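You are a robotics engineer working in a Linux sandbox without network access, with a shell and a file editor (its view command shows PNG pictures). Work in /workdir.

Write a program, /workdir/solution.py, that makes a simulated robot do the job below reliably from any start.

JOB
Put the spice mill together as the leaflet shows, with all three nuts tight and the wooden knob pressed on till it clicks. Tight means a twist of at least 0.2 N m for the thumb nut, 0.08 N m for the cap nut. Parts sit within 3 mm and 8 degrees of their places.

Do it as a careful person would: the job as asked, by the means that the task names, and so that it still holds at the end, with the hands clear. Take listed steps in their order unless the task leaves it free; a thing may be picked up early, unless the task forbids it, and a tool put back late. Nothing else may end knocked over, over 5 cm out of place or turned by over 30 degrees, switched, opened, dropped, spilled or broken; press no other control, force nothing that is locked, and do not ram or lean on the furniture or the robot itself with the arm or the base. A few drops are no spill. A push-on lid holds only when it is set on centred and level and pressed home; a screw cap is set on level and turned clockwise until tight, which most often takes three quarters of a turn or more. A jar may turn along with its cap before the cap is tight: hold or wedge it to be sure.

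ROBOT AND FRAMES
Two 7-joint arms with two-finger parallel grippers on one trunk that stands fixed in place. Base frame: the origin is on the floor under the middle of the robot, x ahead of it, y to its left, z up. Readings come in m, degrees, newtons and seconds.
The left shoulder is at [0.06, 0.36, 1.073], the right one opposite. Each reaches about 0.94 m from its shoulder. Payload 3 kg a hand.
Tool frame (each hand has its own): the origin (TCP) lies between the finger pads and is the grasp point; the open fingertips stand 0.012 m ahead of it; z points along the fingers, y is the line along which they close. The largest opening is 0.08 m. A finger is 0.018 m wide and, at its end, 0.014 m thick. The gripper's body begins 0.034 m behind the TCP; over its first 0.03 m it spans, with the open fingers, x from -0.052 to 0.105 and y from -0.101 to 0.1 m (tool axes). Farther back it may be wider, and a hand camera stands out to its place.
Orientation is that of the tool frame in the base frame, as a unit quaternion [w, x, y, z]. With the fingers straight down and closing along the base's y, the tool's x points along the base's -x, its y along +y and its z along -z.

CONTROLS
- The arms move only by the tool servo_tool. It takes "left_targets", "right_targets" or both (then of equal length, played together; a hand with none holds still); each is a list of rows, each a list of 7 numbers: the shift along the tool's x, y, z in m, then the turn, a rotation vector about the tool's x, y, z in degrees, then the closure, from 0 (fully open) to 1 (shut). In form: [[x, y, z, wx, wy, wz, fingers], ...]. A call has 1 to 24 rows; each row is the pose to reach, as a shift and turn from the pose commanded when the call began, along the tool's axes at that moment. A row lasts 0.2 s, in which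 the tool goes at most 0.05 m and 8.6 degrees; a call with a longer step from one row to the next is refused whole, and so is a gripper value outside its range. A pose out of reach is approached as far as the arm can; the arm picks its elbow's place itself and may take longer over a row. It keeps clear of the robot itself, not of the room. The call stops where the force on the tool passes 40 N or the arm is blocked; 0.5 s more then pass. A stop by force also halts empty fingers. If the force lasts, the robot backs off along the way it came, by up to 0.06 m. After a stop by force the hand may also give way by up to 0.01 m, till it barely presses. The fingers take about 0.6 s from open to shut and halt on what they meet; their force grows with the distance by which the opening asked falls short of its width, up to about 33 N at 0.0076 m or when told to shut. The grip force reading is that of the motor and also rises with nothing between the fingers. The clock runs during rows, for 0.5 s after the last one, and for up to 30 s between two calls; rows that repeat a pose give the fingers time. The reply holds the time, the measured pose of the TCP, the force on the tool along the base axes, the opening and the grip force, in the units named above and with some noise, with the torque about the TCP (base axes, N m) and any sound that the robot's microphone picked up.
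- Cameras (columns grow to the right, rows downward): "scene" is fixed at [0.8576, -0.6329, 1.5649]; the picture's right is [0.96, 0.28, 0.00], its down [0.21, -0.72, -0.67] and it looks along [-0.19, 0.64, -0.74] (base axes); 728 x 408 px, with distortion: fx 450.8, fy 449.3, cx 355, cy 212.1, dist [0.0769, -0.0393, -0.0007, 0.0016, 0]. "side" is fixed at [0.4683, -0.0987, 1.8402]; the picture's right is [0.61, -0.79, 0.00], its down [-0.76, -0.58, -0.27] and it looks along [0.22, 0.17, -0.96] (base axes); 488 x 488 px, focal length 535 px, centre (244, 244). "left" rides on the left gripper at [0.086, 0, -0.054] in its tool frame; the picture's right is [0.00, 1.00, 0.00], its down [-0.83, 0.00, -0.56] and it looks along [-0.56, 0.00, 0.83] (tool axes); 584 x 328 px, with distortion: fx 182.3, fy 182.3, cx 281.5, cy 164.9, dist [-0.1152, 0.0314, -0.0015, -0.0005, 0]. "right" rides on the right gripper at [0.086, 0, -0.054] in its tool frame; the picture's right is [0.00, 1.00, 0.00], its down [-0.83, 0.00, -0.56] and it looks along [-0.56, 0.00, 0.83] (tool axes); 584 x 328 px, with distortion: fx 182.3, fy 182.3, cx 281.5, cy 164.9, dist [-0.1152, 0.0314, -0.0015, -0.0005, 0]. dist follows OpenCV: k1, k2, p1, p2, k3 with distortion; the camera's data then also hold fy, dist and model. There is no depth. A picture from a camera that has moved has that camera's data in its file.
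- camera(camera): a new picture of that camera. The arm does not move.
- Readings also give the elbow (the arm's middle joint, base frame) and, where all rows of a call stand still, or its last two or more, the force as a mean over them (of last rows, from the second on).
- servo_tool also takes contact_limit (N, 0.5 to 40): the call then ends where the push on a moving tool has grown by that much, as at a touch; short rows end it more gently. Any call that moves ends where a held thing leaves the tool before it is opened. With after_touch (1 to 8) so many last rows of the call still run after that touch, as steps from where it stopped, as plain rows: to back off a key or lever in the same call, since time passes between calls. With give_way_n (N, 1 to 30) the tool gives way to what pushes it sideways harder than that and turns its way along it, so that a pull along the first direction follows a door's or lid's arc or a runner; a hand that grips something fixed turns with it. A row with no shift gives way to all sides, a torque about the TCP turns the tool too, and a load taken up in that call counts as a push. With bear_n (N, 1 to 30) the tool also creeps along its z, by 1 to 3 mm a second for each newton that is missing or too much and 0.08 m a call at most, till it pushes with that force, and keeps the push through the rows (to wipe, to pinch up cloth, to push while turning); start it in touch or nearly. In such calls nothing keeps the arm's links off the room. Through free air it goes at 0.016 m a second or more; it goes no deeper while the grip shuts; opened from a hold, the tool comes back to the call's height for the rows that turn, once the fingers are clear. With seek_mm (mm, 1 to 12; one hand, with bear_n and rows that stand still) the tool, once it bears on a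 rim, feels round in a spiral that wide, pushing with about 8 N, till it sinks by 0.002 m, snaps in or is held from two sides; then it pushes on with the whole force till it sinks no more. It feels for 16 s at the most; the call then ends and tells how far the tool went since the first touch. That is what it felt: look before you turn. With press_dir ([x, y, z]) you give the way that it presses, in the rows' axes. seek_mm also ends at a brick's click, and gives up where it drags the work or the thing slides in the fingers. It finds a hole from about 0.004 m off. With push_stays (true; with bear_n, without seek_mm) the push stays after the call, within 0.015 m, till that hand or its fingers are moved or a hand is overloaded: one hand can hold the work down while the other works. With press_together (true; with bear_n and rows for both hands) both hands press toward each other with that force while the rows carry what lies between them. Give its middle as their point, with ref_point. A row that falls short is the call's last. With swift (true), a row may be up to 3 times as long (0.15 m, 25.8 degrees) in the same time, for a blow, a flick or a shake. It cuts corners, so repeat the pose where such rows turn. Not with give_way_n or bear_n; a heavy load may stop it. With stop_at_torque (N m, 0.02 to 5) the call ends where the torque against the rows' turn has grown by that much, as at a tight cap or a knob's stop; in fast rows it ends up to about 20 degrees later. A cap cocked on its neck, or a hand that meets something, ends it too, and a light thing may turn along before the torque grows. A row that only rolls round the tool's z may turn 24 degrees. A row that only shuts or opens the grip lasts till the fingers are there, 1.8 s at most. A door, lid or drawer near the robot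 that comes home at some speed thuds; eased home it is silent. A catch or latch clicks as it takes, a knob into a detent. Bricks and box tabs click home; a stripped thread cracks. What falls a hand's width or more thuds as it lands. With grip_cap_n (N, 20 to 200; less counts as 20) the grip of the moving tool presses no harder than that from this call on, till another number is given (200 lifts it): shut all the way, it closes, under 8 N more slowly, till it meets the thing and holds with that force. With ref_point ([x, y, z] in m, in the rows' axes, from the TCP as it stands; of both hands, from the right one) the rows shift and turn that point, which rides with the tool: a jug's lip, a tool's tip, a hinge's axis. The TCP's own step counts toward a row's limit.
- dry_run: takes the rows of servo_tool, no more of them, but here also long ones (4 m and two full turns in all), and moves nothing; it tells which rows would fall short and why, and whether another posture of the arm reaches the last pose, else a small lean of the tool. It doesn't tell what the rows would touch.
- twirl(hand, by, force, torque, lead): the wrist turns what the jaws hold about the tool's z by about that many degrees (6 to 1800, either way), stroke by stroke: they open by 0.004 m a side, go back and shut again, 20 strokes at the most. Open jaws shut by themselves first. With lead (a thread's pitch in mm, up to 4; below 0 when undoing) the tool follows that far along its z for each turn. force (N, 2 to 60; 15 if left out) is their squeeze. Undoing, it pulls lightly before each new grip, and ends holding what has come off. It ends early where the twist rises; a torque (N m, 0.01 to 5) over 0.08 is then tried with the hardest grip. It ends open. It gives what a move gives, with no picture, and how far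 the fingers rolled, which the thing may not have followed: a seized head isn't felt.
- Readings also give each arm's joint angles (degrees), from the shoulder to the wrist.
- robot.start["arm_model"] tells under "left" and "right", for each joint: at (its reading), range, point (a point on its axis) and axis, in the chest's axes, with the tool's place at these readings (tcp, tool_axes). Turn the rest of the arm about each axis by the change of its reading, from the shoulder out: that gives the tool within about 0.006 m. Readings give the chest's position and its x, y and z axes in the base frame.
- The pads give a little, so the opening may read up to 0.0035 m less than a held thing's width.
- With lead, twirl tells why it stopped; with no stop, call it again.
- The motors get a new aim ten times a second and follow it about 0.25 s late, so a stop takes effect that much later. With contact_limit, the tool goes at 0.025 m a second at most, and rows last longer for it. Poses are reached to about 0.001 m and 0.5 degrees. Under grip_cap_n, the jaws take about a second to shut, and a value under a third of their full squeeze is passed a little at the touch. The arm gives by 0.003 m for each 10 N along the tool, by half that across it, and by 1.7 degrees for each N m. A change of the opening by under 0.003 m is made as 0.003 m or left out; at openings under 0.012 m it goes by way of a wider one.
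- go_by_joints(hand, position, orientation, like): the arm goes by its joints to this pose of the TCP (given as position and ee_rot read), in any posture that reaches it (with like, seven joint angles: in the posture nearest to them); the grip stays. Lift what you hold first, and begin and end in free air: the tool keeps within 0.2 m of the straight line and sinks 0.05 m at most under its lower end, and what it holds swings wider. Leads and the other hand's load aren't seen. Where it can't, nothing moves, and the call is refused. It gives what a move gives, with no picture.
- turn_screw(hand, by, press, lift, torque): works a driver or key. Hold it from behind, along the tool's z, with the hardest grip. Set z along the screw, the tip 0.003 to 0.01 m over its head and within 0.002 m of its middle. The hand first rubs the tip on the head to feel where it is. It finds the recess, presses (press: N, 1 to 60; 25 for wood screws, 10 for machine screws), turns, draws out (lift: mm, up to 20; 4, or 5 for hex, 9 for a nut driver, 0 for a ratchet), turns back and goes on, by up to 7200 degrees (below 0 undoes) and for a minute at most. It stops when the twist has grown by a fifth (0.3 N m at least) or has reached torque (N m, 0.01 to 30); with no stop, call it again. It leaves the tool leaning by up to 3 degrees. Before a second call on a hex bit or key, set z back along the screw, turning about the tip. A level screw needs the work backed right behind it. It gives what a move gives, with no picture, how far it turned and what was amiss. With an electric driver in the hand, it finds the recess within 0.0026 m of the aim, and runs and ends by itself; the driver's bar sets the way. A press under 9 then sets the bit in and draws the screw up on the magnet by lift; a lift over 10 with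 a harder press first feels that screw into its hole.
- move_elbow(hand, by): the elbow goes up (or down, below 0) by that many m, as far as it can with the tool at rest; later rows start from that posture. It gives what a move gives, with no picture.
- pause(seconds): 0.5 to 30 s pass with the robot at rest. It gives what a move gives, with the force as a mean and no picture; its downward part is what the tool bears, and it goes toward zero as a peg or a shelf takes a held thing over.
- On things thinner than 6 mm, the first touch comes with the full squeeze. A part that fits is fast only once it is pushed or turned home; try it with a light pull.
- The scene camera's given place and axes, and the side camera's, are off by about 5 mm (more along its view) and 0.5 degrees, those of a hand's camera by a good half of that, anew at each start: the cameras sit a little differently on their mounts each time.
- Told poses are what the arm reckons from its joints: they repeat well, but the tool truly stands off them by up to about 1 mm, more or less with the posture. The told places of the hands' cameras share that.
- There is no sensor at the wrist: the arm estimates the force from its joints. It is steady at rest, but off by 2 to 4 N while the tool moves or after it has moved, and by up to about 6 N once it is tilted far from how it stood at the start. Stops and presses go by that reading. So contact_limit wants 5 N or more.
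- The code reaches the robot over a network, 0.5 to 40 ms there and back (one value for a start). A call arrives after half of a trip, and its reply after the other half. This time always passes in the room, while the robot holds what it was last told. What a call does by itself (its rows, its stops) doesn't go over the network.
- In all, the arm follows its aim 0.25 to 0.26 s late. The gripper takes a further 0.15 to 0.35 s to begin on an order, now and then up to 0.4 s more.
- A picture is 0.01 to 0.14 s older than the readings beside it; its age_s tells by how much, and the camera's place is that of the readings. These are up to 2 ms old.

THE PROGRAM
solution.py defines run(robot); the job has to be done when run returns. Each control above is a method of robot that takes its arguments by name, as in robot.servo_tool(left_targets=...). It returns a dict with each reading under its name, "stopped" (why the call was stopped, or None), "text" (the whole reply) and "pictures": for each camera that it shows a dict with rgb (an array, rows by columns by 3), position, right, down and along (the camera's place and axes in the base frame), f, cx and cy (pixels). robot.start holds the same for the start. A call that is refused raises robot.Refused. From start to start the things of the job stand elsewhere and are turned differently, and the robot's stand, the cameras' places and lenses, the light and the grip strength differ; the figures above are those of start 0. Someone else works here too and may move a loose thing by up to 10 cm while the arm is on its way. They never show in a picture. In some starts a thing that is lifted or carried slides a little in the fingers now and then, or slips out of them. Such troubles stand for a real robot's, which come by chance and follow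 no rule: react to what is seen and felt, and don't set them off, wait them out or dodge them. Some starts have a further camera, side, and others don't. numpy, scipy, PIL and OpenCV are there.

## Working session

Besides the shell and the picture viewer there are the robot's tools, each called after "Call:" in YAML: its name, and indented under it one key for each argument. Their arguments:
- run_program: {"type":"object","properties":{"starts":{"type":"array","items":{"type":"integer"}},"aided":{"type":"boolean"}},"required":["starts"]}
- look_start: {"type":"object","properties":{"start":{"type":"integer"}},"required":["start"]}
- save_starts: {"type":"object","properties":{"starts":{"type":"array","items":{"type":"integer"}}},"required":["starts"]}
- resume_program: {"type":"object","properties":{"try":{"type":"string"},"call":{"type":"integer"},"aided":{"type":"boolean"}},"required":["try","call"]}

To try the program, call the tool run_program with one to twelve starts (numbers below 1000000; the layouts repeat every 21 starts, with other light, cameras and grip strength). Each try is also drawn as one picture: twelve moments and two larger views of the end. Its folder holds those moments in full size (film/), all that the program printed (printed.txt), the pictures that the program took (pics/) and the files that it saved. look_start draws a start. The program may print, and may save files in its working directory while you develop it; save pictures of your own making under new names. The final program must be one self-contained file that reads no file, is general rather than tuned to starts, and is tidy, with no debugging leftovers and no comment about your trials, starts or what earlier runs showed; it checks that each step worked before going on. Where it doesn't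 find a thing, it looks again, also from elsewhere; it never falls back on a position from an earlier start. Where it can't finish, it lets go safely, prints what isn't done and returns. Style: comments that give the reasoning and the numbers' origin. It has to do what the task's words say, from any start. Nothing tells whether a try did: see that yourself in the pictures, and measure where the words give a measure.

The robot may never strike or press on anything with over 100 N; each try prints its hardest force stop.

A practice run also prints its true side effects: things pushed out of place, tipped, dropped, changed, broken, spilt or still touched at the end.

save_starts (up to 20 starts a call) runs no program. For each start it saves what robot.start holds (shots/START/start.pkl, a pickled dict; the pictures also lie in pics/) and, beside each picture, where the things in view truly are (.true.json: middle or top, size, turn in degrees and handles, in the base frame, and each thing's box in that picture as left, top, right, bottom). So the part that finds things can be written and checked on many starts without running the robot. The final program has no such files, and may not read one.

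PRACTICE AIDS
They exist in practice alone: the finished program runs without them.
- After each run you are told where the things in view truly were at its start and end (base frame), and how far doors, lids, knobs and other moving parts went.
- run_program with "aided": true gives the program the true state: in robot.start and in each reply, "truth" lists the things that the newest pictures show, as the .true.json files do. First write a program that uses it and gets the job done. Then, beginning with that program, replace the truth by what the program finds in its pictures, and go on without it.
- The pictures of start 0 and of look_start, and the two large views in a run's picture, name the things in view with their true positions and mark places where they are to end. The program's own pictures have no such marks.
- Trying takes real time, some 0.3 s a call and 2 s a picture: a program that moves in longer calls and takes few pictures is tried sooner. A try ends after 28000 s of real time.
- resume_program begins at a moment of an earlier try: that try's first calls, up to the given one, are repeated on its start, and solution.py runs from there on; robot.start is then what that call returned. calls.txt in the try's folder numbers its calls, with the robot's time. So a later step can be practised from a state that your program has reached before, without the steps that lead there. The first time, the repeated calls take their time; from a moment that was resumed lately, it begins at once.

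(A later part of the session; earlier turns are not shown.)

```bash
cd /workdir && ls && wc -l src/*.py && cat mk.sh ed.py
```

```text
ba.py
base0.py
crop.py
crop2.py
d1.py
d2.py
d3.py
dev.py
dims.py
dims2.py
ds.py
dv.py
e1.py
e2.py
e3.py
e4.py
e5.py
e_.py
ed.py
emb.py
land.py
layouts.pkl
leaflets.pkl
lg.sh
lib.py
mk.sh
mont.py
ms.sh
o.png
o1.txt
o1b.txt
o2.png
o2.txt
o2b.txt
ov.py
pics
rect.py
rs.sh
runs
shots
sim.py
solution.py
src
src_033
src_034
src_035
src_037
src_039
src_v1
src_v2
start0
sv.py
t1.py
t10.py
t11.py
t12.py
t13.py
t14.py
t15.py
t16.py
t17.py
t18.py
t19.py
t2.py
t20.py
t21.py
t22.py
t23.py
t24.py
t25.py
t26.py
t27.py
t28.py
t29.py
t3.py
t30.py
t31.py
t32.py
t33.py
t34.py
t35.py
t36.py
t4.py
t5.py
t6.py
t7.py
t8.py
t9.py
tf.py
tmp
tplan.py
tplan2.py
tv.py
x1.py
x10.py
x11.py
x12.py
x2.py
x3.py
x4.py
x5.py
x6.py
x7.py
x8.py
x9.py
xb.py
xc.py
y1.py
y2.py
y3.py
y4.py
y5.py
y6.py
   232 src/a_geom.py
    43 src/b_models.py
   203 src/c_view.py
   148 src/d_arm.py
   254 src/e_plan.py
   159 src/f_find.py
   114 src/g_bench.py
   245 src/h_eyes.py
   276 src/i_hands.py
   363 src/j_job.py
  2037 total
#!/bin/bash
cd /workdir; cat src/[a-y]_*.py > lib.py
def sub(f,a,b,cnt=1):
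    f='src/'+f if not f.startswith(('dv','y','src')) else f
    s=open(f).read(); assert a in s,(f,a); open(f,'w').write(s.replace(a,b,cnt))
def between(f,a,b,new):
    f='src/'+f if not f.startswith(('dv','y','src')) else f
    s=open(f).read(); i=s.index(a); j=s.index(b,i+1) if b else len(s); open(f,'w').write(s[:i]+new+s[j:])
```

```bash
cd /workdir && cat src/h_eyes.py
```

```text
def eye_pose(target, distance, toward, tilt):
    """The tool's pose that puts target in the middle of the hand camera's picture."""
    R = pointing(toward, tilt)
    return Pose(target - R @ (CAMERA.p + CAMERA.R[:, 2] * distance), R)


class Eyes(Bench):
    """Finding things with the hands' cameras."""

    # A thing that is there has a merit of 0.6 to 0.9, a chance likeness or a shadow one of 0.5 at most.
    FOUND = 0.52

    def __init__(self, robot):
        super().__init__(robot)
        self.calibrated, self.ground = False, None  # ground: where things have stood, so that there is table for sure
        self.setbacks = 0  # the failed attempts at the step in hand

    def view_from(self, arm, pose):
        """A picture from pose, or from as near it as reach and room allow."""
        cloud = self.cloud(arm.load)
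        while stretch(arm.shoulder, pose) > 700 or self.clearance(arm, pose, cloud) < 15:
            pose = pose.shifted(-5 * heading(bearing(pose.p - arm.shoulder)) if stretch(arm.shoulder, pose) > 700 else Z * 5)
        self.travel(arm, pose)
        return arm.look()

    def sweep(self, arm):
        """Six views of the arm's half of the table from 300 mm over it. Each setback shifts them, to see round what hid a thing."""
        aside = (0, 45, -45)[self.setbacks % 3]
        ys = [55 + arm.side * out + aside for out in (350, 205, 60)]
        arm.fingers(80)
        return [self.view_from(arm, Pose([x, y, 975], pointing(0, tilt))) for x, tilt, row in ((676, 20, ys), (780, 35, ys[::-1])) for y in row]

    def calibrate(self, arm, sweep):
        """Find how the arm's camera truly sits on its mount. Four views of the case with the wrist turned
        differently tell its shift; those of the sweep, which have the case off to one side, tell its roll."""
        case, out = self.case.pose, bearing(self.case.pose.p - arm.shoulder)
        views = [self.view_from(arm, eye_pose(case([0, 0, 100]), distance, out + twist * arm.side, tilt))
                 for twist, tilt, distance in ((0, 45, 200), (0, 20, 220), (90, 0, 210), (180, 0, 210))]
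        for view in views:
            view.camera = view.told
        # Each view alone finds the case off by the camera's shift, turned as the camera was.
        seen = [fit([view], CASE, case, [*on_top(10), ("slide", Z, 10)])[0].p for view in views]
        solution = np.linalg.lstsq(np.vstack([np.c_[np.eye(3, 2), -view.told.R] for view in views]), np.concatenate(seen - Z * TABLE), rcond=None)[0]
        mount, case, _ = fit_mount(views, Pose(solution[2:]), CASE, Pose([*solution[:2], TABLE], case.R), (2.5, 1.5, 1.0))
        arm.mount, case, quality = fit_mount(views + sweep, mount, CASE, case, (4, 2.5, 1.5, 1.0, 0.8))
        self.note("mount", arm, case, quality)
        if quality < 0.6:
            raise Mishap("the case was not seen well")
        self.move_case(case)
        return views

    def find_case(self, views):
        search = Search(views, self.case, [(part.shape, part.pose) for part in self.standing() if part.shape is LEAFLET or part.seated])
        merit, pose = search.judge(self.case.pose) if self.calibrated else (0, None)
        if merit < self.FOUND:
            merit, pose = search.best(self.case.rests[:1])
        self.note("found", self.case, merit, pose)
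        if merit < 0.3:
            raise Mishap("the case was not found")
        # From above it looks the same both ways round; the drawer's slot is on the side that can be worked from.
        self.move_case(pose.turned(Z, 180 * (pose.R[0, 1] < 0)))

    def examine(self, part, near):
        """Find out how part lies, from three close views of the place near."""
        arm = min(self.arms, key=lambda arm: flat(near - arm.shoulder) + 60 * (arm not in self.working))
        out, spot = bearing(near - arm.shoulder), np.array([*near[:2], TABLE])
        arm.fingers(80)
        # A long part needs more distance. Each setback turns the three stations round, and the hand's shadow with them.
        distance = 215 if part.props else 160 + 15 * (self.setbacks % 3)
        views = [self.view_from(arm, eye_pose(spot + heading(out + way + 35 * max(self.setbacks - 1, 0)) * distance / 3, distance, out, 38))
                 for way in (180, 75, -75)]
        merit, pose = Search(views, part, self.hiding(part)).best(part.rests + part.props, spot)
        self.note("examined", part, merit, pose, views)
        # In the hand's shadow steel, above all the shaft, is nearly as grey as the table. The longer a part is missed, the less is asked.
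        least = self.FOUND - (0.14 if part.shape is SHAFT else 0.04 * np.clip(self.setbacks - 1, part.material == "steel", 3))
        part.pose, part.astray = (pose, False) if merit > least else (None, True)

    def find(self, views, part):
        """Look for part all over the table. What may have fallen over, or is in doubt, gets a closer look."""
        search, examined = Search(views, part, self.hiding(part)), []
        merit, pose = (0, None) if part.astray or part.shape is SHAFT else search.best(part.rests[:1])
        if merit > self.FOUND + 0.04:
            part.pose = pose
        else:
            # What is lost most likely lies between where it was taken and the mill.
            near = self.case.pose.p if part.taken_from is None else (self.case.pose.p + part.taken_from.p) / 2
            for merit, pose in sorted(search.ranked(part.rests + part.props[-1:]), key=lambda found: flat(found[1].p - near) / 2000 - found[0]):
                spot = pose(part.shape.middle)
                if part.pose is None and merit > 0.2 and len(examined) < 3 and all(flat(spot - other) > 40 for other in examined):
                    examined.append(spot)
                    self.examine(part, spot)
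        self.note("found", part, merit, part.pose)

    def survey(self):
        """Look over the whole table, and take the place of everything that isn't mounted anew."""
        sweeps = {arm: self.sweep(arm) for arm in self.arms[::-1]}
        views = [view for sweep in sweeps.values() for view in sweep]
        self.note("survey", views)
        self.find_case(views)
        if not self.calibrated:
            ahead = [self.calibrate(arm, sweeps[arm])[0] for arm in self.arms]
            self.parts["leaflet"].pose = find_leaflet(ahead + [view for sweep in sweeps.values() for view in sweep[3:]], [(CASE, self.case.pose)])
            self.calibrated = True
        for part in self.loose():
            if self.over_seat(part):
                self.inspect(self.working[0], part, 0.58)
        wanted = [part for part in self.parts.values() if part.material and part is not self.case and not part.seated]
        for part in wanted:
            if part.pose is not None and not self.over_seat(part):
                part.astray |= part.tipped
                merit, pose = Search(views, part, self.hiding(part)).judge(part.pose)
                self.note("found", part, merit, pose)
                part.pose = pose if merit > self.FOUND + 0.04 and not part.astray else None
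        # What is astray comes last, when all else is accounted for.
        for part in sorted(wanted, key=lambda part: part.astray):
            if part.pose is None and part.shape is SHAFT and self.parts["holder"].pose is not None:
                standing = self.parts["holder"].pose.shifted(Z * 7)
                merit, pose = Search(views, part, self.hiding(part)).judge(standing)
                self.note("found", part, merit, pose)
                part.pose, part.astray = (standing, False) if merit > 0.3 else (None, True)
            if part.pose is None:
                self.find(views, part)
            if part.pose is None and part.entry and part.taken_from:
                self.inspect(self.working[0], part, 0.58 if self.setbacks < 3 else 0.5)
        missing = [part.name for part in wanted if part.pose is None]
        if missing and self.setbacks < 3:
            raise Mishap(f"not found: {', '.join(missing)}")
        self.ground = self.ground or Delaunay(self.cloud(self.parts["leaflet"])[::20, :2])

    def confirm(self, arm, part, reach):
        """Look at part from where the hand is, and take its place from that picture."""
        view, middle, guesses, freedoms = arm.look(), part.pose(part.shape.middle), [part.pose], on_top(reach)
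        if part.period > 90 or 12 < part.pose.lean < 168 or part.period == 60 and reach > 3:
            freedoms.append(("spin", Z, reach, middle))
        if reach > 3 and not part.tipped and part.shape is CONE:
            guesses = [part.pose.turned(Z, spin) for spin in (0, -15, 15, 30)]
        if reach > 3 and not part.tipped and part.shape is CRANK:  # from afar its two ends look alike
            guesses.append(part.pose.turned(Z, 180, part.pose([41.5, 0, 0])))
        hiding = self.hiding(part, 130)
        pose, quality = fit_best(view, part.shape, guesses, freedoms, hiding)
        if reach > 3 and part.tipped:  # steps of like length also match when shifted by one
            pose, quality = max((pose, quality), fit([view], part.shape, part.pose, [*on_top(1.5), ("spin", Z, 4, middle)], hiding), key=lambda found: found[1])
        self.note("confirm", view, part, pose, quality)
        # Bright steel shows its edges poorly. A poor view is believed sooner where the part has just been seen or found anew.
        if quality < max(0.5 - 0.08 * (part.material in ("steel", "rod")) - 0.1 * (reach < 2) - 0.06 * self.setbacks, 0.3):
            part.astray = not part.seated and part.taken_from is not None
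            raise Mishap(f"the {part.name} is not where it was")
        part.pose = pose

    def see_case(self, view, reach=3, hiding=()):
        """Take the case's place anew, as this view has it."""
        case, quality = fit([view], CASE, self.case.pose, on_top(reach, reach / 2), [*hiding, *self.hiding(self.case, 100)])
        self.note("case", case.p - self.case.pose.p, case.yaw - self.case.pose.yaw, quality)
        if quality < 0.55:
            raise Mishap("the case is not where it was")
        self.move_case(case)
        return view

    def sight(self, arm):
        """Measure the held part and the case in one picture, so that the camera's own errors cancel."""
        part, view, tool = arm.load, arm.look(), arm.pose
        pads, guess = unit(tool.R[:, 1] * [1, 1, 0]), tool @ arm.held
        freedoms = [("slide", np.cross(pads, Z), 3), ("slide", pads, 1)] + [("spin", Z, 2)] * (part.shape in (CRANK, BRIDGE, DRAWER))
        if part.shape is CONE:
            # It tapers by 1 in 3, so the jaws' width tells how far it has slid down in them.
            guess = guess.shifted(Z * 3 * min(arm.width - arm.girth + 0.3, 0))
            pose, quality = fit_best(view, CONE, [guess.turned(Z, spin) for spin in (0, -15, 15, 30)], [*freedoms, ("spin", Z, 8)])
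            self.note("sight", view, arm, pose, quality, pose, quality)
        else:
            pose, quality = fit([view], part.shape, guess, freedoms)
            # Its height shows only in its size, so a slide in the fingers is believed only where it fits clearly better.
            slid, slid_quality = fit([view], part.shape, guess.shifted(-Z * 3), [*freedoms, ("slide", Z, 6)])
            self.note("sight", view, arm, pose, quality, slid, slid_quality)
            if slid.p[2] < pose.p[2] - 3 and slid_quality > quality + 0.12:
                pose, quality = slid, slid_quality
        if part.shape is SHAFT:  # only from so near does the small hexagon show how it is turned
            top, _ = fit_best(view, SHAFT_TOP, [pose.turned(Z, spin) for spin in range(-30, 30, 10)],
                              [("slide", np.cross(pads, Z), 1.5), ("slide", pads, 1), ("spin", Z, 5), ("slide", Z, 1.5)])
            self.note("shaft yaw", wrap(top.yaw - pose.yaw), _)
            pose = pose.turned(Z, top.yaw - pose.yaw)
        arm.held = tool.inverse() @ pose
        if quality < 0.3:
            raise Mishap(f"the {part.name} sits askew in the fingers")
        self.see_case(view, 4, [(part.shape, pose)])

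    def overlook(self, arm, height):
        """A view of the mill at that height, from 30 degrees off the vertical and clear of the fingers."""
        out = bearing(self.case.pose.p - arm.shoulder) + (25 + 15 * (self.setbacks % 2)) * arm.side
        return self.view_from(arm, eye_pose(self.case.pose([0, 0, max(height, 110)]) - heading(out) * 70, 170, out, 45))

    def fit_crank(self, view, pose, reach, droop, freedom, hiding):
        """Fit the crank on the shaft, turned by up to reach from pose. Until the cap nut is down, its far end
        droops by up to 13 degrees. After a setback it may have been swung anywhere."""
        spins = range(0, 360, 10) if self.setbacks and reach > 10 else range(-(reach // 10) * 10, reach + 1, 10)
        guesses = [pose.turned(pose.R[:, 1], droop).turned(Z, spin) for spin in spins]
        return max((fit([view], CRANK, guess, [("spin", Z, 5), ("spin", guess.R[:, 1], droop + 1), freedom(guess)], hiding)
                    for guess in guesses), key=lambda found: found[1])

    def inspect(self, arm, part, least):
        """See how high part has come to rest over its seat; it counts as seated, as caught higher up, or as astray.
        A part that is there shows 0.65 to 0.95 of its edges, and what lies round an empty seat up to 0.55 of them."""
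        view = self.see_case(self.overlook(arm, part.seat.p[2]))
        if part.shape is KNOB and self.parts["crank"].seated:
            self.see_crank(view, 20, [(KNOB, self.case.pose @ self.seat_of(part))])
        # A nut stays on the start of its thread until it is turned, and the knob on its catch until it is pressed.
        seat = self.case.pose @ self.seat_of(part)
        rest = Pose.upright(seat.p + Z * {NUT: 6, CAP: 6, KNOB: 3}.get(part.shape, 0), (seat if part.pose is None else part.pose).yaw)
        hiding = [(other.shape, other.pose) for other in self.standing(part) if other.seated or other is self.case]
        if part.shape is CRANK:
            pose, quality = self.fit_crank(view, rest.shifted(Z * 6), 20, 7, lambda _: ("slide", Z, 8), hiding)
        else:
            freedoms = [("spin", Z, 30)] if part.shape is RING else on_top(1.5) if part.shape is KNOB else []
            pose, quality = fit([view], part.shape, rest, [("slide", Z, 3), *freedoms], hiding)
            raised, raised_quality = fit([view], part.shape, rest.shifted(Z * 6), [("slide", Z, 14), *freedoms], hiding)
            if raised_quality > quality + 0.08:
                pose, quality = raised, raised_quality
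        high = pose.p[2] - rest.p[2]
        self.note("inspect", view, part, pose, high, quality)
        part.astray = quality < least or high < -7
        part.seated = not part.astray and high < (7 if part.shape is CRANK else 4.5)
        part.pose = None if part.astray else Pose.upright(rest.p + Z * high * (not part.seated), pose.yaw)

    def turn_crank(self, pose):
        """Take a new pose of the mounted crank; the knob goes along."""
        self.parts["crank"].pose, knob = pose, self.parts["knob"]
        if knob.seated:
            knob.pose = self.case.pose @ self.seat_of(knob)

    def see_crank(self, view, reach, hiding=()):
        """Take the mounted crank's turn anew, and its slack on the shaft."""
        crank = self.parts["crank"]
        hiding = [*hiding, *((part.shape, part.pose) for part in self.standing(crank) if part.seated and part.pose.p[2] > crank.pose.p[2] + 5)]
        droop = 1 if self.parts["cap nut"].turned > 2000 else 6
        centred = Pose(self.case.pose(crank.seat.p), crank.pose.R)
        pose, quality = self.fit_crank(view, centred, reach, droop, lambda guess: ("slide", heading(guess.yaw), 1), hiding)
        self.note("confirm", view, crank, pose, quality)
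        if quality < 0.5:
            raise Mishap("the crank is not where it was")
        self.turn_crank(Pose.upright(pose.p, pose.yaw))

    def find_crank(self, arm):
        """Look from the side how the mounted crank is turned."""
        self.see_crank(self.see_case(self.overlook(arm, self.parts["crank"].seat.p[2])), 20)
```

```bash
cd /workdir && cat src/i_hands.py
```

```text
class Hands(Eyes):
    """Taking parts up and setting them down."""

    def takes(self, part, holds, *ignoring):
        return grips(self.arms, part, part.pose, self.cloud(part, *ignoring), holds)

    def choices(self, part, *ignoring):
        """In how many ways part can be grasped, with the parts in ignoring taken away."""
        holds = [*part.holds, *part.spare_holds, *fallen_holds(part, part.pose)]
        return sum(len(costs) for costs in self.takes(part, holds, *ignoring).values())

    def feasible(self, options, pose):
        """The first of the plans in options, for a part at pose, that the arm's joints allow."""
        for plan in options[:40:4]:
            if all(plan.arm.posture(place @ plan.grip) is not None for place in (pose, plan.goal)):
                return plan
        return None

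    def free_places(self, part, keep_clear, place, yaws):
        """Where part, standing as place says and turned by one of yaws, can be set down 5 mm or more from all else.
        For spots 50 mm apart, the roomiest and nearest first, a list of poses with the cost of their lack of room."""
        spots = np.array([(x, y, TABLE) for x in range(630, 820, 15) for y in range(-320, 401, 15)], float)
        spots = spots[self.ground.find_simplex(spots[:, :2]) >= 0]
        vacant = np.ones(CELLS.shape[:2], np.uint8)
        vacant[cells_of(np.vstack([self.cloud(part), keep_clear]))] = 0
        free, skin = cv2.distanceTransform(vacant, cv2.DIST_L2, 5) * CELL, place(part.shape.skin[::3])
        gaps = np.transpose([free[cells_of(spots[:, None] + skin @ turn(Z, yaw).T)].min(1) for yaw in yaws])
        merit = np.minimum(gaps.max(1), 50) - 0.05 * np.linalg.norm(spots - part.pose.p, axis=1)
        chosen = []
        for index in np.argsort(-merit):
            if gaps[index].max() > 5 and all(flat(spots[index] - spots[other]) > 50 for other in chosen):
                chosen.append(index)
        return [[(max(20 - free, 0) / 3, Pose.upright(spots[index], yaw) @ place) for yaw, free in zip(yaws, gaps[index]) if free > 5]
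                for index in chosen]

    def staging(self, part, keep_clear, seat, way):
        """A plan that stands part on a free spot, if seat is given on one from which it can be brought there."""
        cloud, takes = self.cloud(part), self.takes(part, [*part.holds, *part.spare_holds])
        centred = Pose(-(part.shape.low + part.shape.high) / 2 * [1, 1, 0])
        yaws = part.pose.yaw + np.arange(0, part.period if part.period > 90 else 1, 20)
        for places in self.free_places(part, keep_clear, centred, yaws) if takes and part.shape is not SHAFT else ():
            options = []
            for lack, goal in places:
                first = plans(part, takes, goal, cloud)
                if first:
                    second = plans(part, grips(self.arms, part, goal, cloud, part.holds), seat, cloud, way) if seat else []
                    if second or not seat:
                        options.append((lack + first[0].cost + (second[0].cost if seat else 0), first, second, goal))
            for _, first, second, goal in sorted(options, key=lambda option: option[0])[:3]:
                plan = self.feasible(first, part.pose)
                if plan and (not seat or self.feasible(second, goal)):
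                    return plan
        return None

    def turnings(self, part, pose, cloud):
        """The turns about the line of a pinch that take a fallen part from pose to one of its rests, the best first:
        a cost, the rest, the arm, the hold, and how the part stands when it is let go."""
        found = []
        for ((arm, hold), costs), rest in itertools.product(grips(self.arms, part, pose, cloud, fallen_holds(part, pose)).items(), part.rests):
            ups = np.array([rest.R[2] @ turn(Z, spin) * sign for spin in range(0, 360, part.period) for sign in (1, -1)[:1 + part.reversible]])
            nearness, tilt = max(((ups @ hold.tool.R @ pointing(0, tilt)[2]).max(), tilt) for tilt in range(-30, 53, 2))
            amiss = np.degrees(np.arccos(min(nearness, 1)))
            place = Pose(R=pointing(0, tilt)) @ hold.tool.inverse()
            place = place.shifted(-place(part.shape.middle) * [1, 1, 0] - Z * place(part.shape.points)[:, 2].min())
            # Where the fingers would meet the table first, the part is let go a few millimetres over it.
            lift = max(0, 2 - headroom((place @ hold.tool).shifted(Z * TABLE), hand_boxes(hold.width)))
            if amiss < (35 if rest.lean > 12 else 21) and lift < 9:
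                cost = costs[0] + 20 * ((rest.lean > 12) + (rest.lean > 135)) + rest.lean / 8 + amiss / 3 + lift
                found.append((cost, rest, arm, hold, place.shifted(Z * lift)))
        return sorted(found, key=lambda turning: turning[0])

    def righting(self, part, keep_clear):
        """A plan that turns a fallen part toward upright. The hand tilts through 82 degrees at most, so what lies upside
        down is first laid on its side, and that in such a place and way that the next hold can be taken."""
        def promising(plan, rest):
            lying = Pose.upright([*plan.goal(part.shape.middle)[:2], TABLE], bearing(plan.goal.R[:, 2]) - bearing(rest.R[:, 2])) @ rest
            if part.shape is SHAFT:
                return plans(part, grips(self.arms, part, lying, cloud, fallen_holds(part, lying)), self.case.pose @ part.seat, cloud)
            return (rest.lean < 12 or grips(self.arms, part, lying, cloud, part.holds)
                    or any(after.lean < 12 for _, after, *_ in self.turnings(part, lying, cloud)))

        cloud, options = self.cloud(part), {}
        for cost, rest, arm, hold, place in self.turnings(part, part.pose, cloud)[:6]:
            for rank, places in enumerate(self.free_places(part, keep_clear, place, range(0, 360, 30))[:6]):
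                for lack, goal in places:
                    plan = Plan(cost + rank / 2 + lack + effort(arm, goal @ hold.tool, hold.width + 6, cloud), arm, hold.tool, hold.width, goal)
                    outcome = rest, rank, round(bearing(goal.R[:, 2]) / 30) % 12
                    if plan.cost < (options[outcome].cost if outcome in options else np.inf):
                        options[outcome] = plan
        options = [(plan, rest) for (rest, *_), plan in sorted(options.items(), key=lambda option: option[1].cost)[:60]]
        hopeful = (plan for plan, rest in options if promising(plan, rest) and self.feasible([plan], part.pose))
        return next(hopeful, None) or self.feasible([plan for plan, rest in options if rest.lean < part.pose.lean - 20], part.pose)

    def pick(self, part, plan):
        """Grasp part as plan says and lift it. False if it stands elsewhere than was thought, so that it needs a new plan."""
        arm, thought = plan.arm, part.pose
        arm.fingers(opening_for(plan.width))
        taking, placing = part.pose @ plan.grip, plan.goal @ plan.grip
        way = approach(part.pose, taking)
        self.travel(arm, taking.shifted(way * 48), taking, placing.shifted(Z * part.entry), placing)
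        self.confirm(arm, part, 8)
        if flat(part.pose.p - thought.p) > 4 or part.pose.angle_to(thought) > 8:
            return False
        for height in (22, 0):
            if not arm.move((part.pose @ plan.grip).shifted(way * height), step=5, contact_limit=7):
                raise Mishap(f"the fingers did not get down to the {part.name}")
            self.confirm(arm, part, 1.5)
        arm.settle(part.pose @ plan.grip)
        arm.fingers(0)
        self.note("grasped", arm, plan.width)
        if arm.width < 1.5 or abs(arm.width - plan.width) > (5 if part.tipped else 2.5):
            raise Mishap(f"the fingers did not get the {part.name}")
        if not self.over_seat(part):
            part.taken_from = part.pose
        # The pads have drawn the part to their middle.
        held = arm.pose.inverse() @ part.pose
        arm.load, arm.held, arm.girth = part, held.shifted(Y * (plan.grip.inverse().p[1] - held.p[1])), arm.width
        part.pose, part.astray = None, False
        if not arm.move(arm.pose.shifted(Z * 25), step=5, contact_limit=10):
            raise Mishap(f"the {part.name} was held up or lost")
        return True

    def lower(self, arm, tool, beyond=2.5):
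        """Go down to tool until something bears the part; returns how far over tool that was."""
        for _ in range(4):
            before = arm.pose.p[2]
            arm.move(tool.shifted(-Z * beyond), step=4, contact_limit=6)
            if arm.lost or arm.short:
                raise Mishap(f"the {arm.load.name} was lost, or the arm fell short")
            # The force reading wanders by a few newtons, so a stop counts only if the hand then gets no farther.
            if arm.pose.p[2] < tool.p[2] + 1 or arm.pose.p[2] > before - 0.6:
                break
        return arm.pose.p[2] - tool.p[2]

    def release(self, arm, way=Z, by=50):
        """Open the jaws a little and draw the hand away."""
        part, arm.load = arm.load, None
        part.pose = arm.pose @ arm.held
        arm.fingers(arm.width + 6)
        if not arm.withdraw(way * by):
            raise Mishap(f"the hand caught on something as it left the {part.name}")

    def set_down(self, arm, goal):
        """Let the held part go on the table, at goal."""
        part, tool = arm.load, goal @ arm.held.inverse()
        self.travel(arm, tool.shifted(Z * 30), tool)
        self.lower(arm, tool, 1.0)
        self.release(arm)
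        part.pose = part.pose.shifted(Z * (goal.p[2] - part.pose.p[2]))

    def set_aside(self, part, keep_clear, seat=None, way=Z):
        """Move part to a free spot, away from the points of keep_clear. If it has fallen over, turn it toward upright.
        False if no hand can do so."""
        for _ in range(4):
            tipped = part.tipped
            plan = self.staging(part, keep_clear, seat, way) or (self.righting(part, keep_clear) if tipped else None)
            self.note("plan", part, plan)
            if plan is None:
                break
            if self.pick(part, plan):
                self.set_down(plan.arm, plan.goal)
                if tipped:
                    self.examine(part, part.pose(part.shape.middle))
                else:
                    part.pose = Pose.upright(part.pose.p, part.pose.yaw)
                return True
        return False

    def make_room(self, part, keep_clear):
        """Set aside the one or two neighbours that keep the hand from part most; False if that does no good."""
        neighbours = sorted(self.movable(part), key=lambda other: flat(other.pose.p - part.pose.p))[:4]
        around = np.vstack([keep_clear, *(part.pose(part.shape.skin[::5]) + heading(way) * 45 for way in range(0, 360, 45))])
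        now = self.choices(part)
        for count in (1, 2):
            gains = {group: self.choices(part, *group) for group in itertools.combinations(neighbours, count)}
            for group in sorted(gains, key=gains.get, reverse=True):
                if gains[group] > 1.2 * now and all(self.set_aside(other, around) for other in group):
                    return True
        return False

    def in_way(self, swept, *but):
        """The loose parts that stand within 4 mm of the points of swept."""
        tree = cKDTree(swept)
        return [part for part in self.movable(*but) if tree.query(part.pose(part.shape.skin), distance_upper_bound=4)[0].min() < 4]

    def clear_way(self, swept, *but):
        """Set aside the loose parts that are in the way of the points of swept."""
        for _ in range(10):
            blocking = self.in_way(swept, *but)
            if not blocking:
                return
            if not any(self.set_aside(part, swept) for part in blocking) and not self.make_room(blocking[0], swept):
                break
        raise Mishap(f"the {blocking[0].name} stands in the way")

    def open_way(self, part, options, swept, way=Z):
        """Choose how to slide part over the points of swept, and clear the way for it and for the hand. An option is a cost,
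        an arm, the jaws' opening and the tool's poses; to set parts aside for the hand counts as 10 more."""
        def cost(option, cloud):
            extra, arm, opening, poses = option
            return extra + max(effort(arm, pose, opening, cloud, way) for pose in poses)

        everything, fixed = self.cloud(part), self.cloud(part, *self.movable())
        best = min(options, key=lambda option: min(cost(option, everything), cost(option, fixed) + 10))
        self.note("way", part, best[1].name, best[2], cost(best, everything), cost(best, fixed))
        if cost(best, fixed) == np.inf:
            raise Mishap(f"the {part.name} is out of reach")
        _, arm, opening, poses = best
        self.clear_way(np.vstack([swept, *(hand_points(pose, opening) for pose in poses)]), part)
        return arm, opening, part.pose.inverse() @ poses[0]

    def dragging(self, part, shift, seat, fixed):
        """The merit of sliding part by shift, among the points of fixed and the loose parts."""
        skin, axis, pose = part.pose(part.shape.walls[::3]), part.pose.R[:, 2], part.pose.shifted(shift)
        swept, tree = [skin + shift * share for share in np.linspace(0, 1.1, 12)], cKDTree(fixed)
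        start, *gaps = (tree.query(points)[0].min() for points in swept)
        if min(gaps) < min(start, 6) - 1:
            return -np.inf
        # It should come to be graspable, best of all straight for its seat, or else nearer and into the open.
        takes, middle = grips(self.arms, part, pose.shifted(-5 * unit(shift)), fixed, [*part.holds, *fallen_holds(part, pose)]), pose(part.shape.middle)
        gain = 60 * bool(takes) + max([0, *(40 - 2 * plan.cost for plan in plans(part, takes, seat, fixed))]) + 0.3 * min(gaps[-1], 90)
        loss = 0.5 * max(min(flat(middle - arm.shoulder) for arm in self.arms) - 760, 0) + 100 * (self.ground.find_simplex(middle[:2]) < 0)
        # Dragged along its axis, a fallen part doesn't roll from under the fingertips, and one that stands on edge topples.
        loss += 0.2 * flat(shift) + 0.7 * abs(shift @ np.cross(Z, axis)) + 0.1 * shift @ axis
        return gain - loss - 25 * len(self.in_way(np.vstack(swept), part))

    def drag(self, part, seat):
        """Slide a part that no hand can grasp to a better place, with the shut fingertips pressed on its top.
        They rub more than the table does, need little room and, pointing outward, reach far."""
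        skin, fixed = part.pose(part.shape.walls), self.cloud(part, *self.movable())
        top = skin[np.argmax(skin[:, 2] - np.hypot(*(skin - part.pose(part.shape.middle))[:, :2].T))]
        touches = [on_edge(top, pointing(toward, tilt)) for toward in range(0, 360, 20) for tilt in (15, 35, 50, 60)]
        touches = [(arm, touch) for touch in touches if gap(touch.shifted(Z * 5), hand_boxes(0), skin) > 1
                   for arm in self.arms if effort(arm, touch, 0, fixed) < np.inf]
        shifts = [heading(bearing(part.pose.R[:, 2]) + way) * by for way in range(0, 360, 20) for by in (25, 45, 70, 100, 140) if touches]
        merits = np.array([self.dragging(part, shift, seat, fixed) for shift in shifts])
        for shift in (shifts[index] for index in np.argsort(-merits)[:15] if merits[index] > -np.inf):
            options = [(0, arm, 0, [touch.shifted(shift * share) for share in (0, 0.5, 1)]) for arm, touch in touches]
            if any(all(effort(arm, pose, 0, fixed) < np.inf for pose in poses) for _, arm, _, poses in options):
                break
        else:
            raise Mishap(f"no hand can get at the {part.name}")
        arm, _, touch = self.open_way(part, options, np.vstack([skin + shift * share for share in np.linspace(0, 1.1, 12)]))
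        arm.fingers(0)
        self.travel(arm, (part.pose @ touch).shifted(Z * 45), part.pose @ touch, (part.pose @ touch).shifted(shift))
        self.confirm(arm, part, 8)
        touch = part.pose @ touch
        if not arm.move(touch.shifted(Z * 4), step=5, contact_limit=7):
            raise Mishap(f"the fingertips did not get down to the {part.name}")
        # The arm gives by 2 to 3 mm for each 10 N, which is about what it should press with.
        arm.move(touch.shifted(-Z * 2.5), touch.shifted(shift - Z * 2.5), step=4, contact_limit=22)
        self.note("drag", arm, part, shift, arm.pose.p - touch.p)
        part.pose = part.pose.shifted((arm.pose.p - touch.p) * [1, 1, 0])
        arm.withdraw(Z * 47)
        # It may have lagged behind the fingertips, or rolled on.
        self.examine(part, part.pose(part.shape.middle))

    def fetch(self, part, seat, way=Z, keep_clear=np.zeros((0, 3))):
        """Get part into a hand, held so that it can go to seat; returns the plan."""
        for _ in range(12):
            if part.pose is None:
                raise Mishap(f"the {part.name} was not found")
            # The shaft can't stand by itself, so if it has fallen it goes straight from the table to its seat.
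            takes = self.takes(part, fallen_holds(part, part.pose) if part.shape is SHAFT and part.tipped else [] if part.tipped else part.holds)
            plan = self.feasible(plans(part, takes, seat, self.cloud(part), way), part.pose)
            self.note("plan", part, plan)
            if plan:
                if self.pick(part, plan):
                    return plan
            elif not self.set_aside(part, keep_clear, seat, way) and not self.make_room(part, keep_clear):
                if self.over_seat(part) or part.shape is SHAFT and not part.tipped:
                    break
                self.drag(part, seat)
        raise Mishap(f"the {part.name} could not be taken")
```

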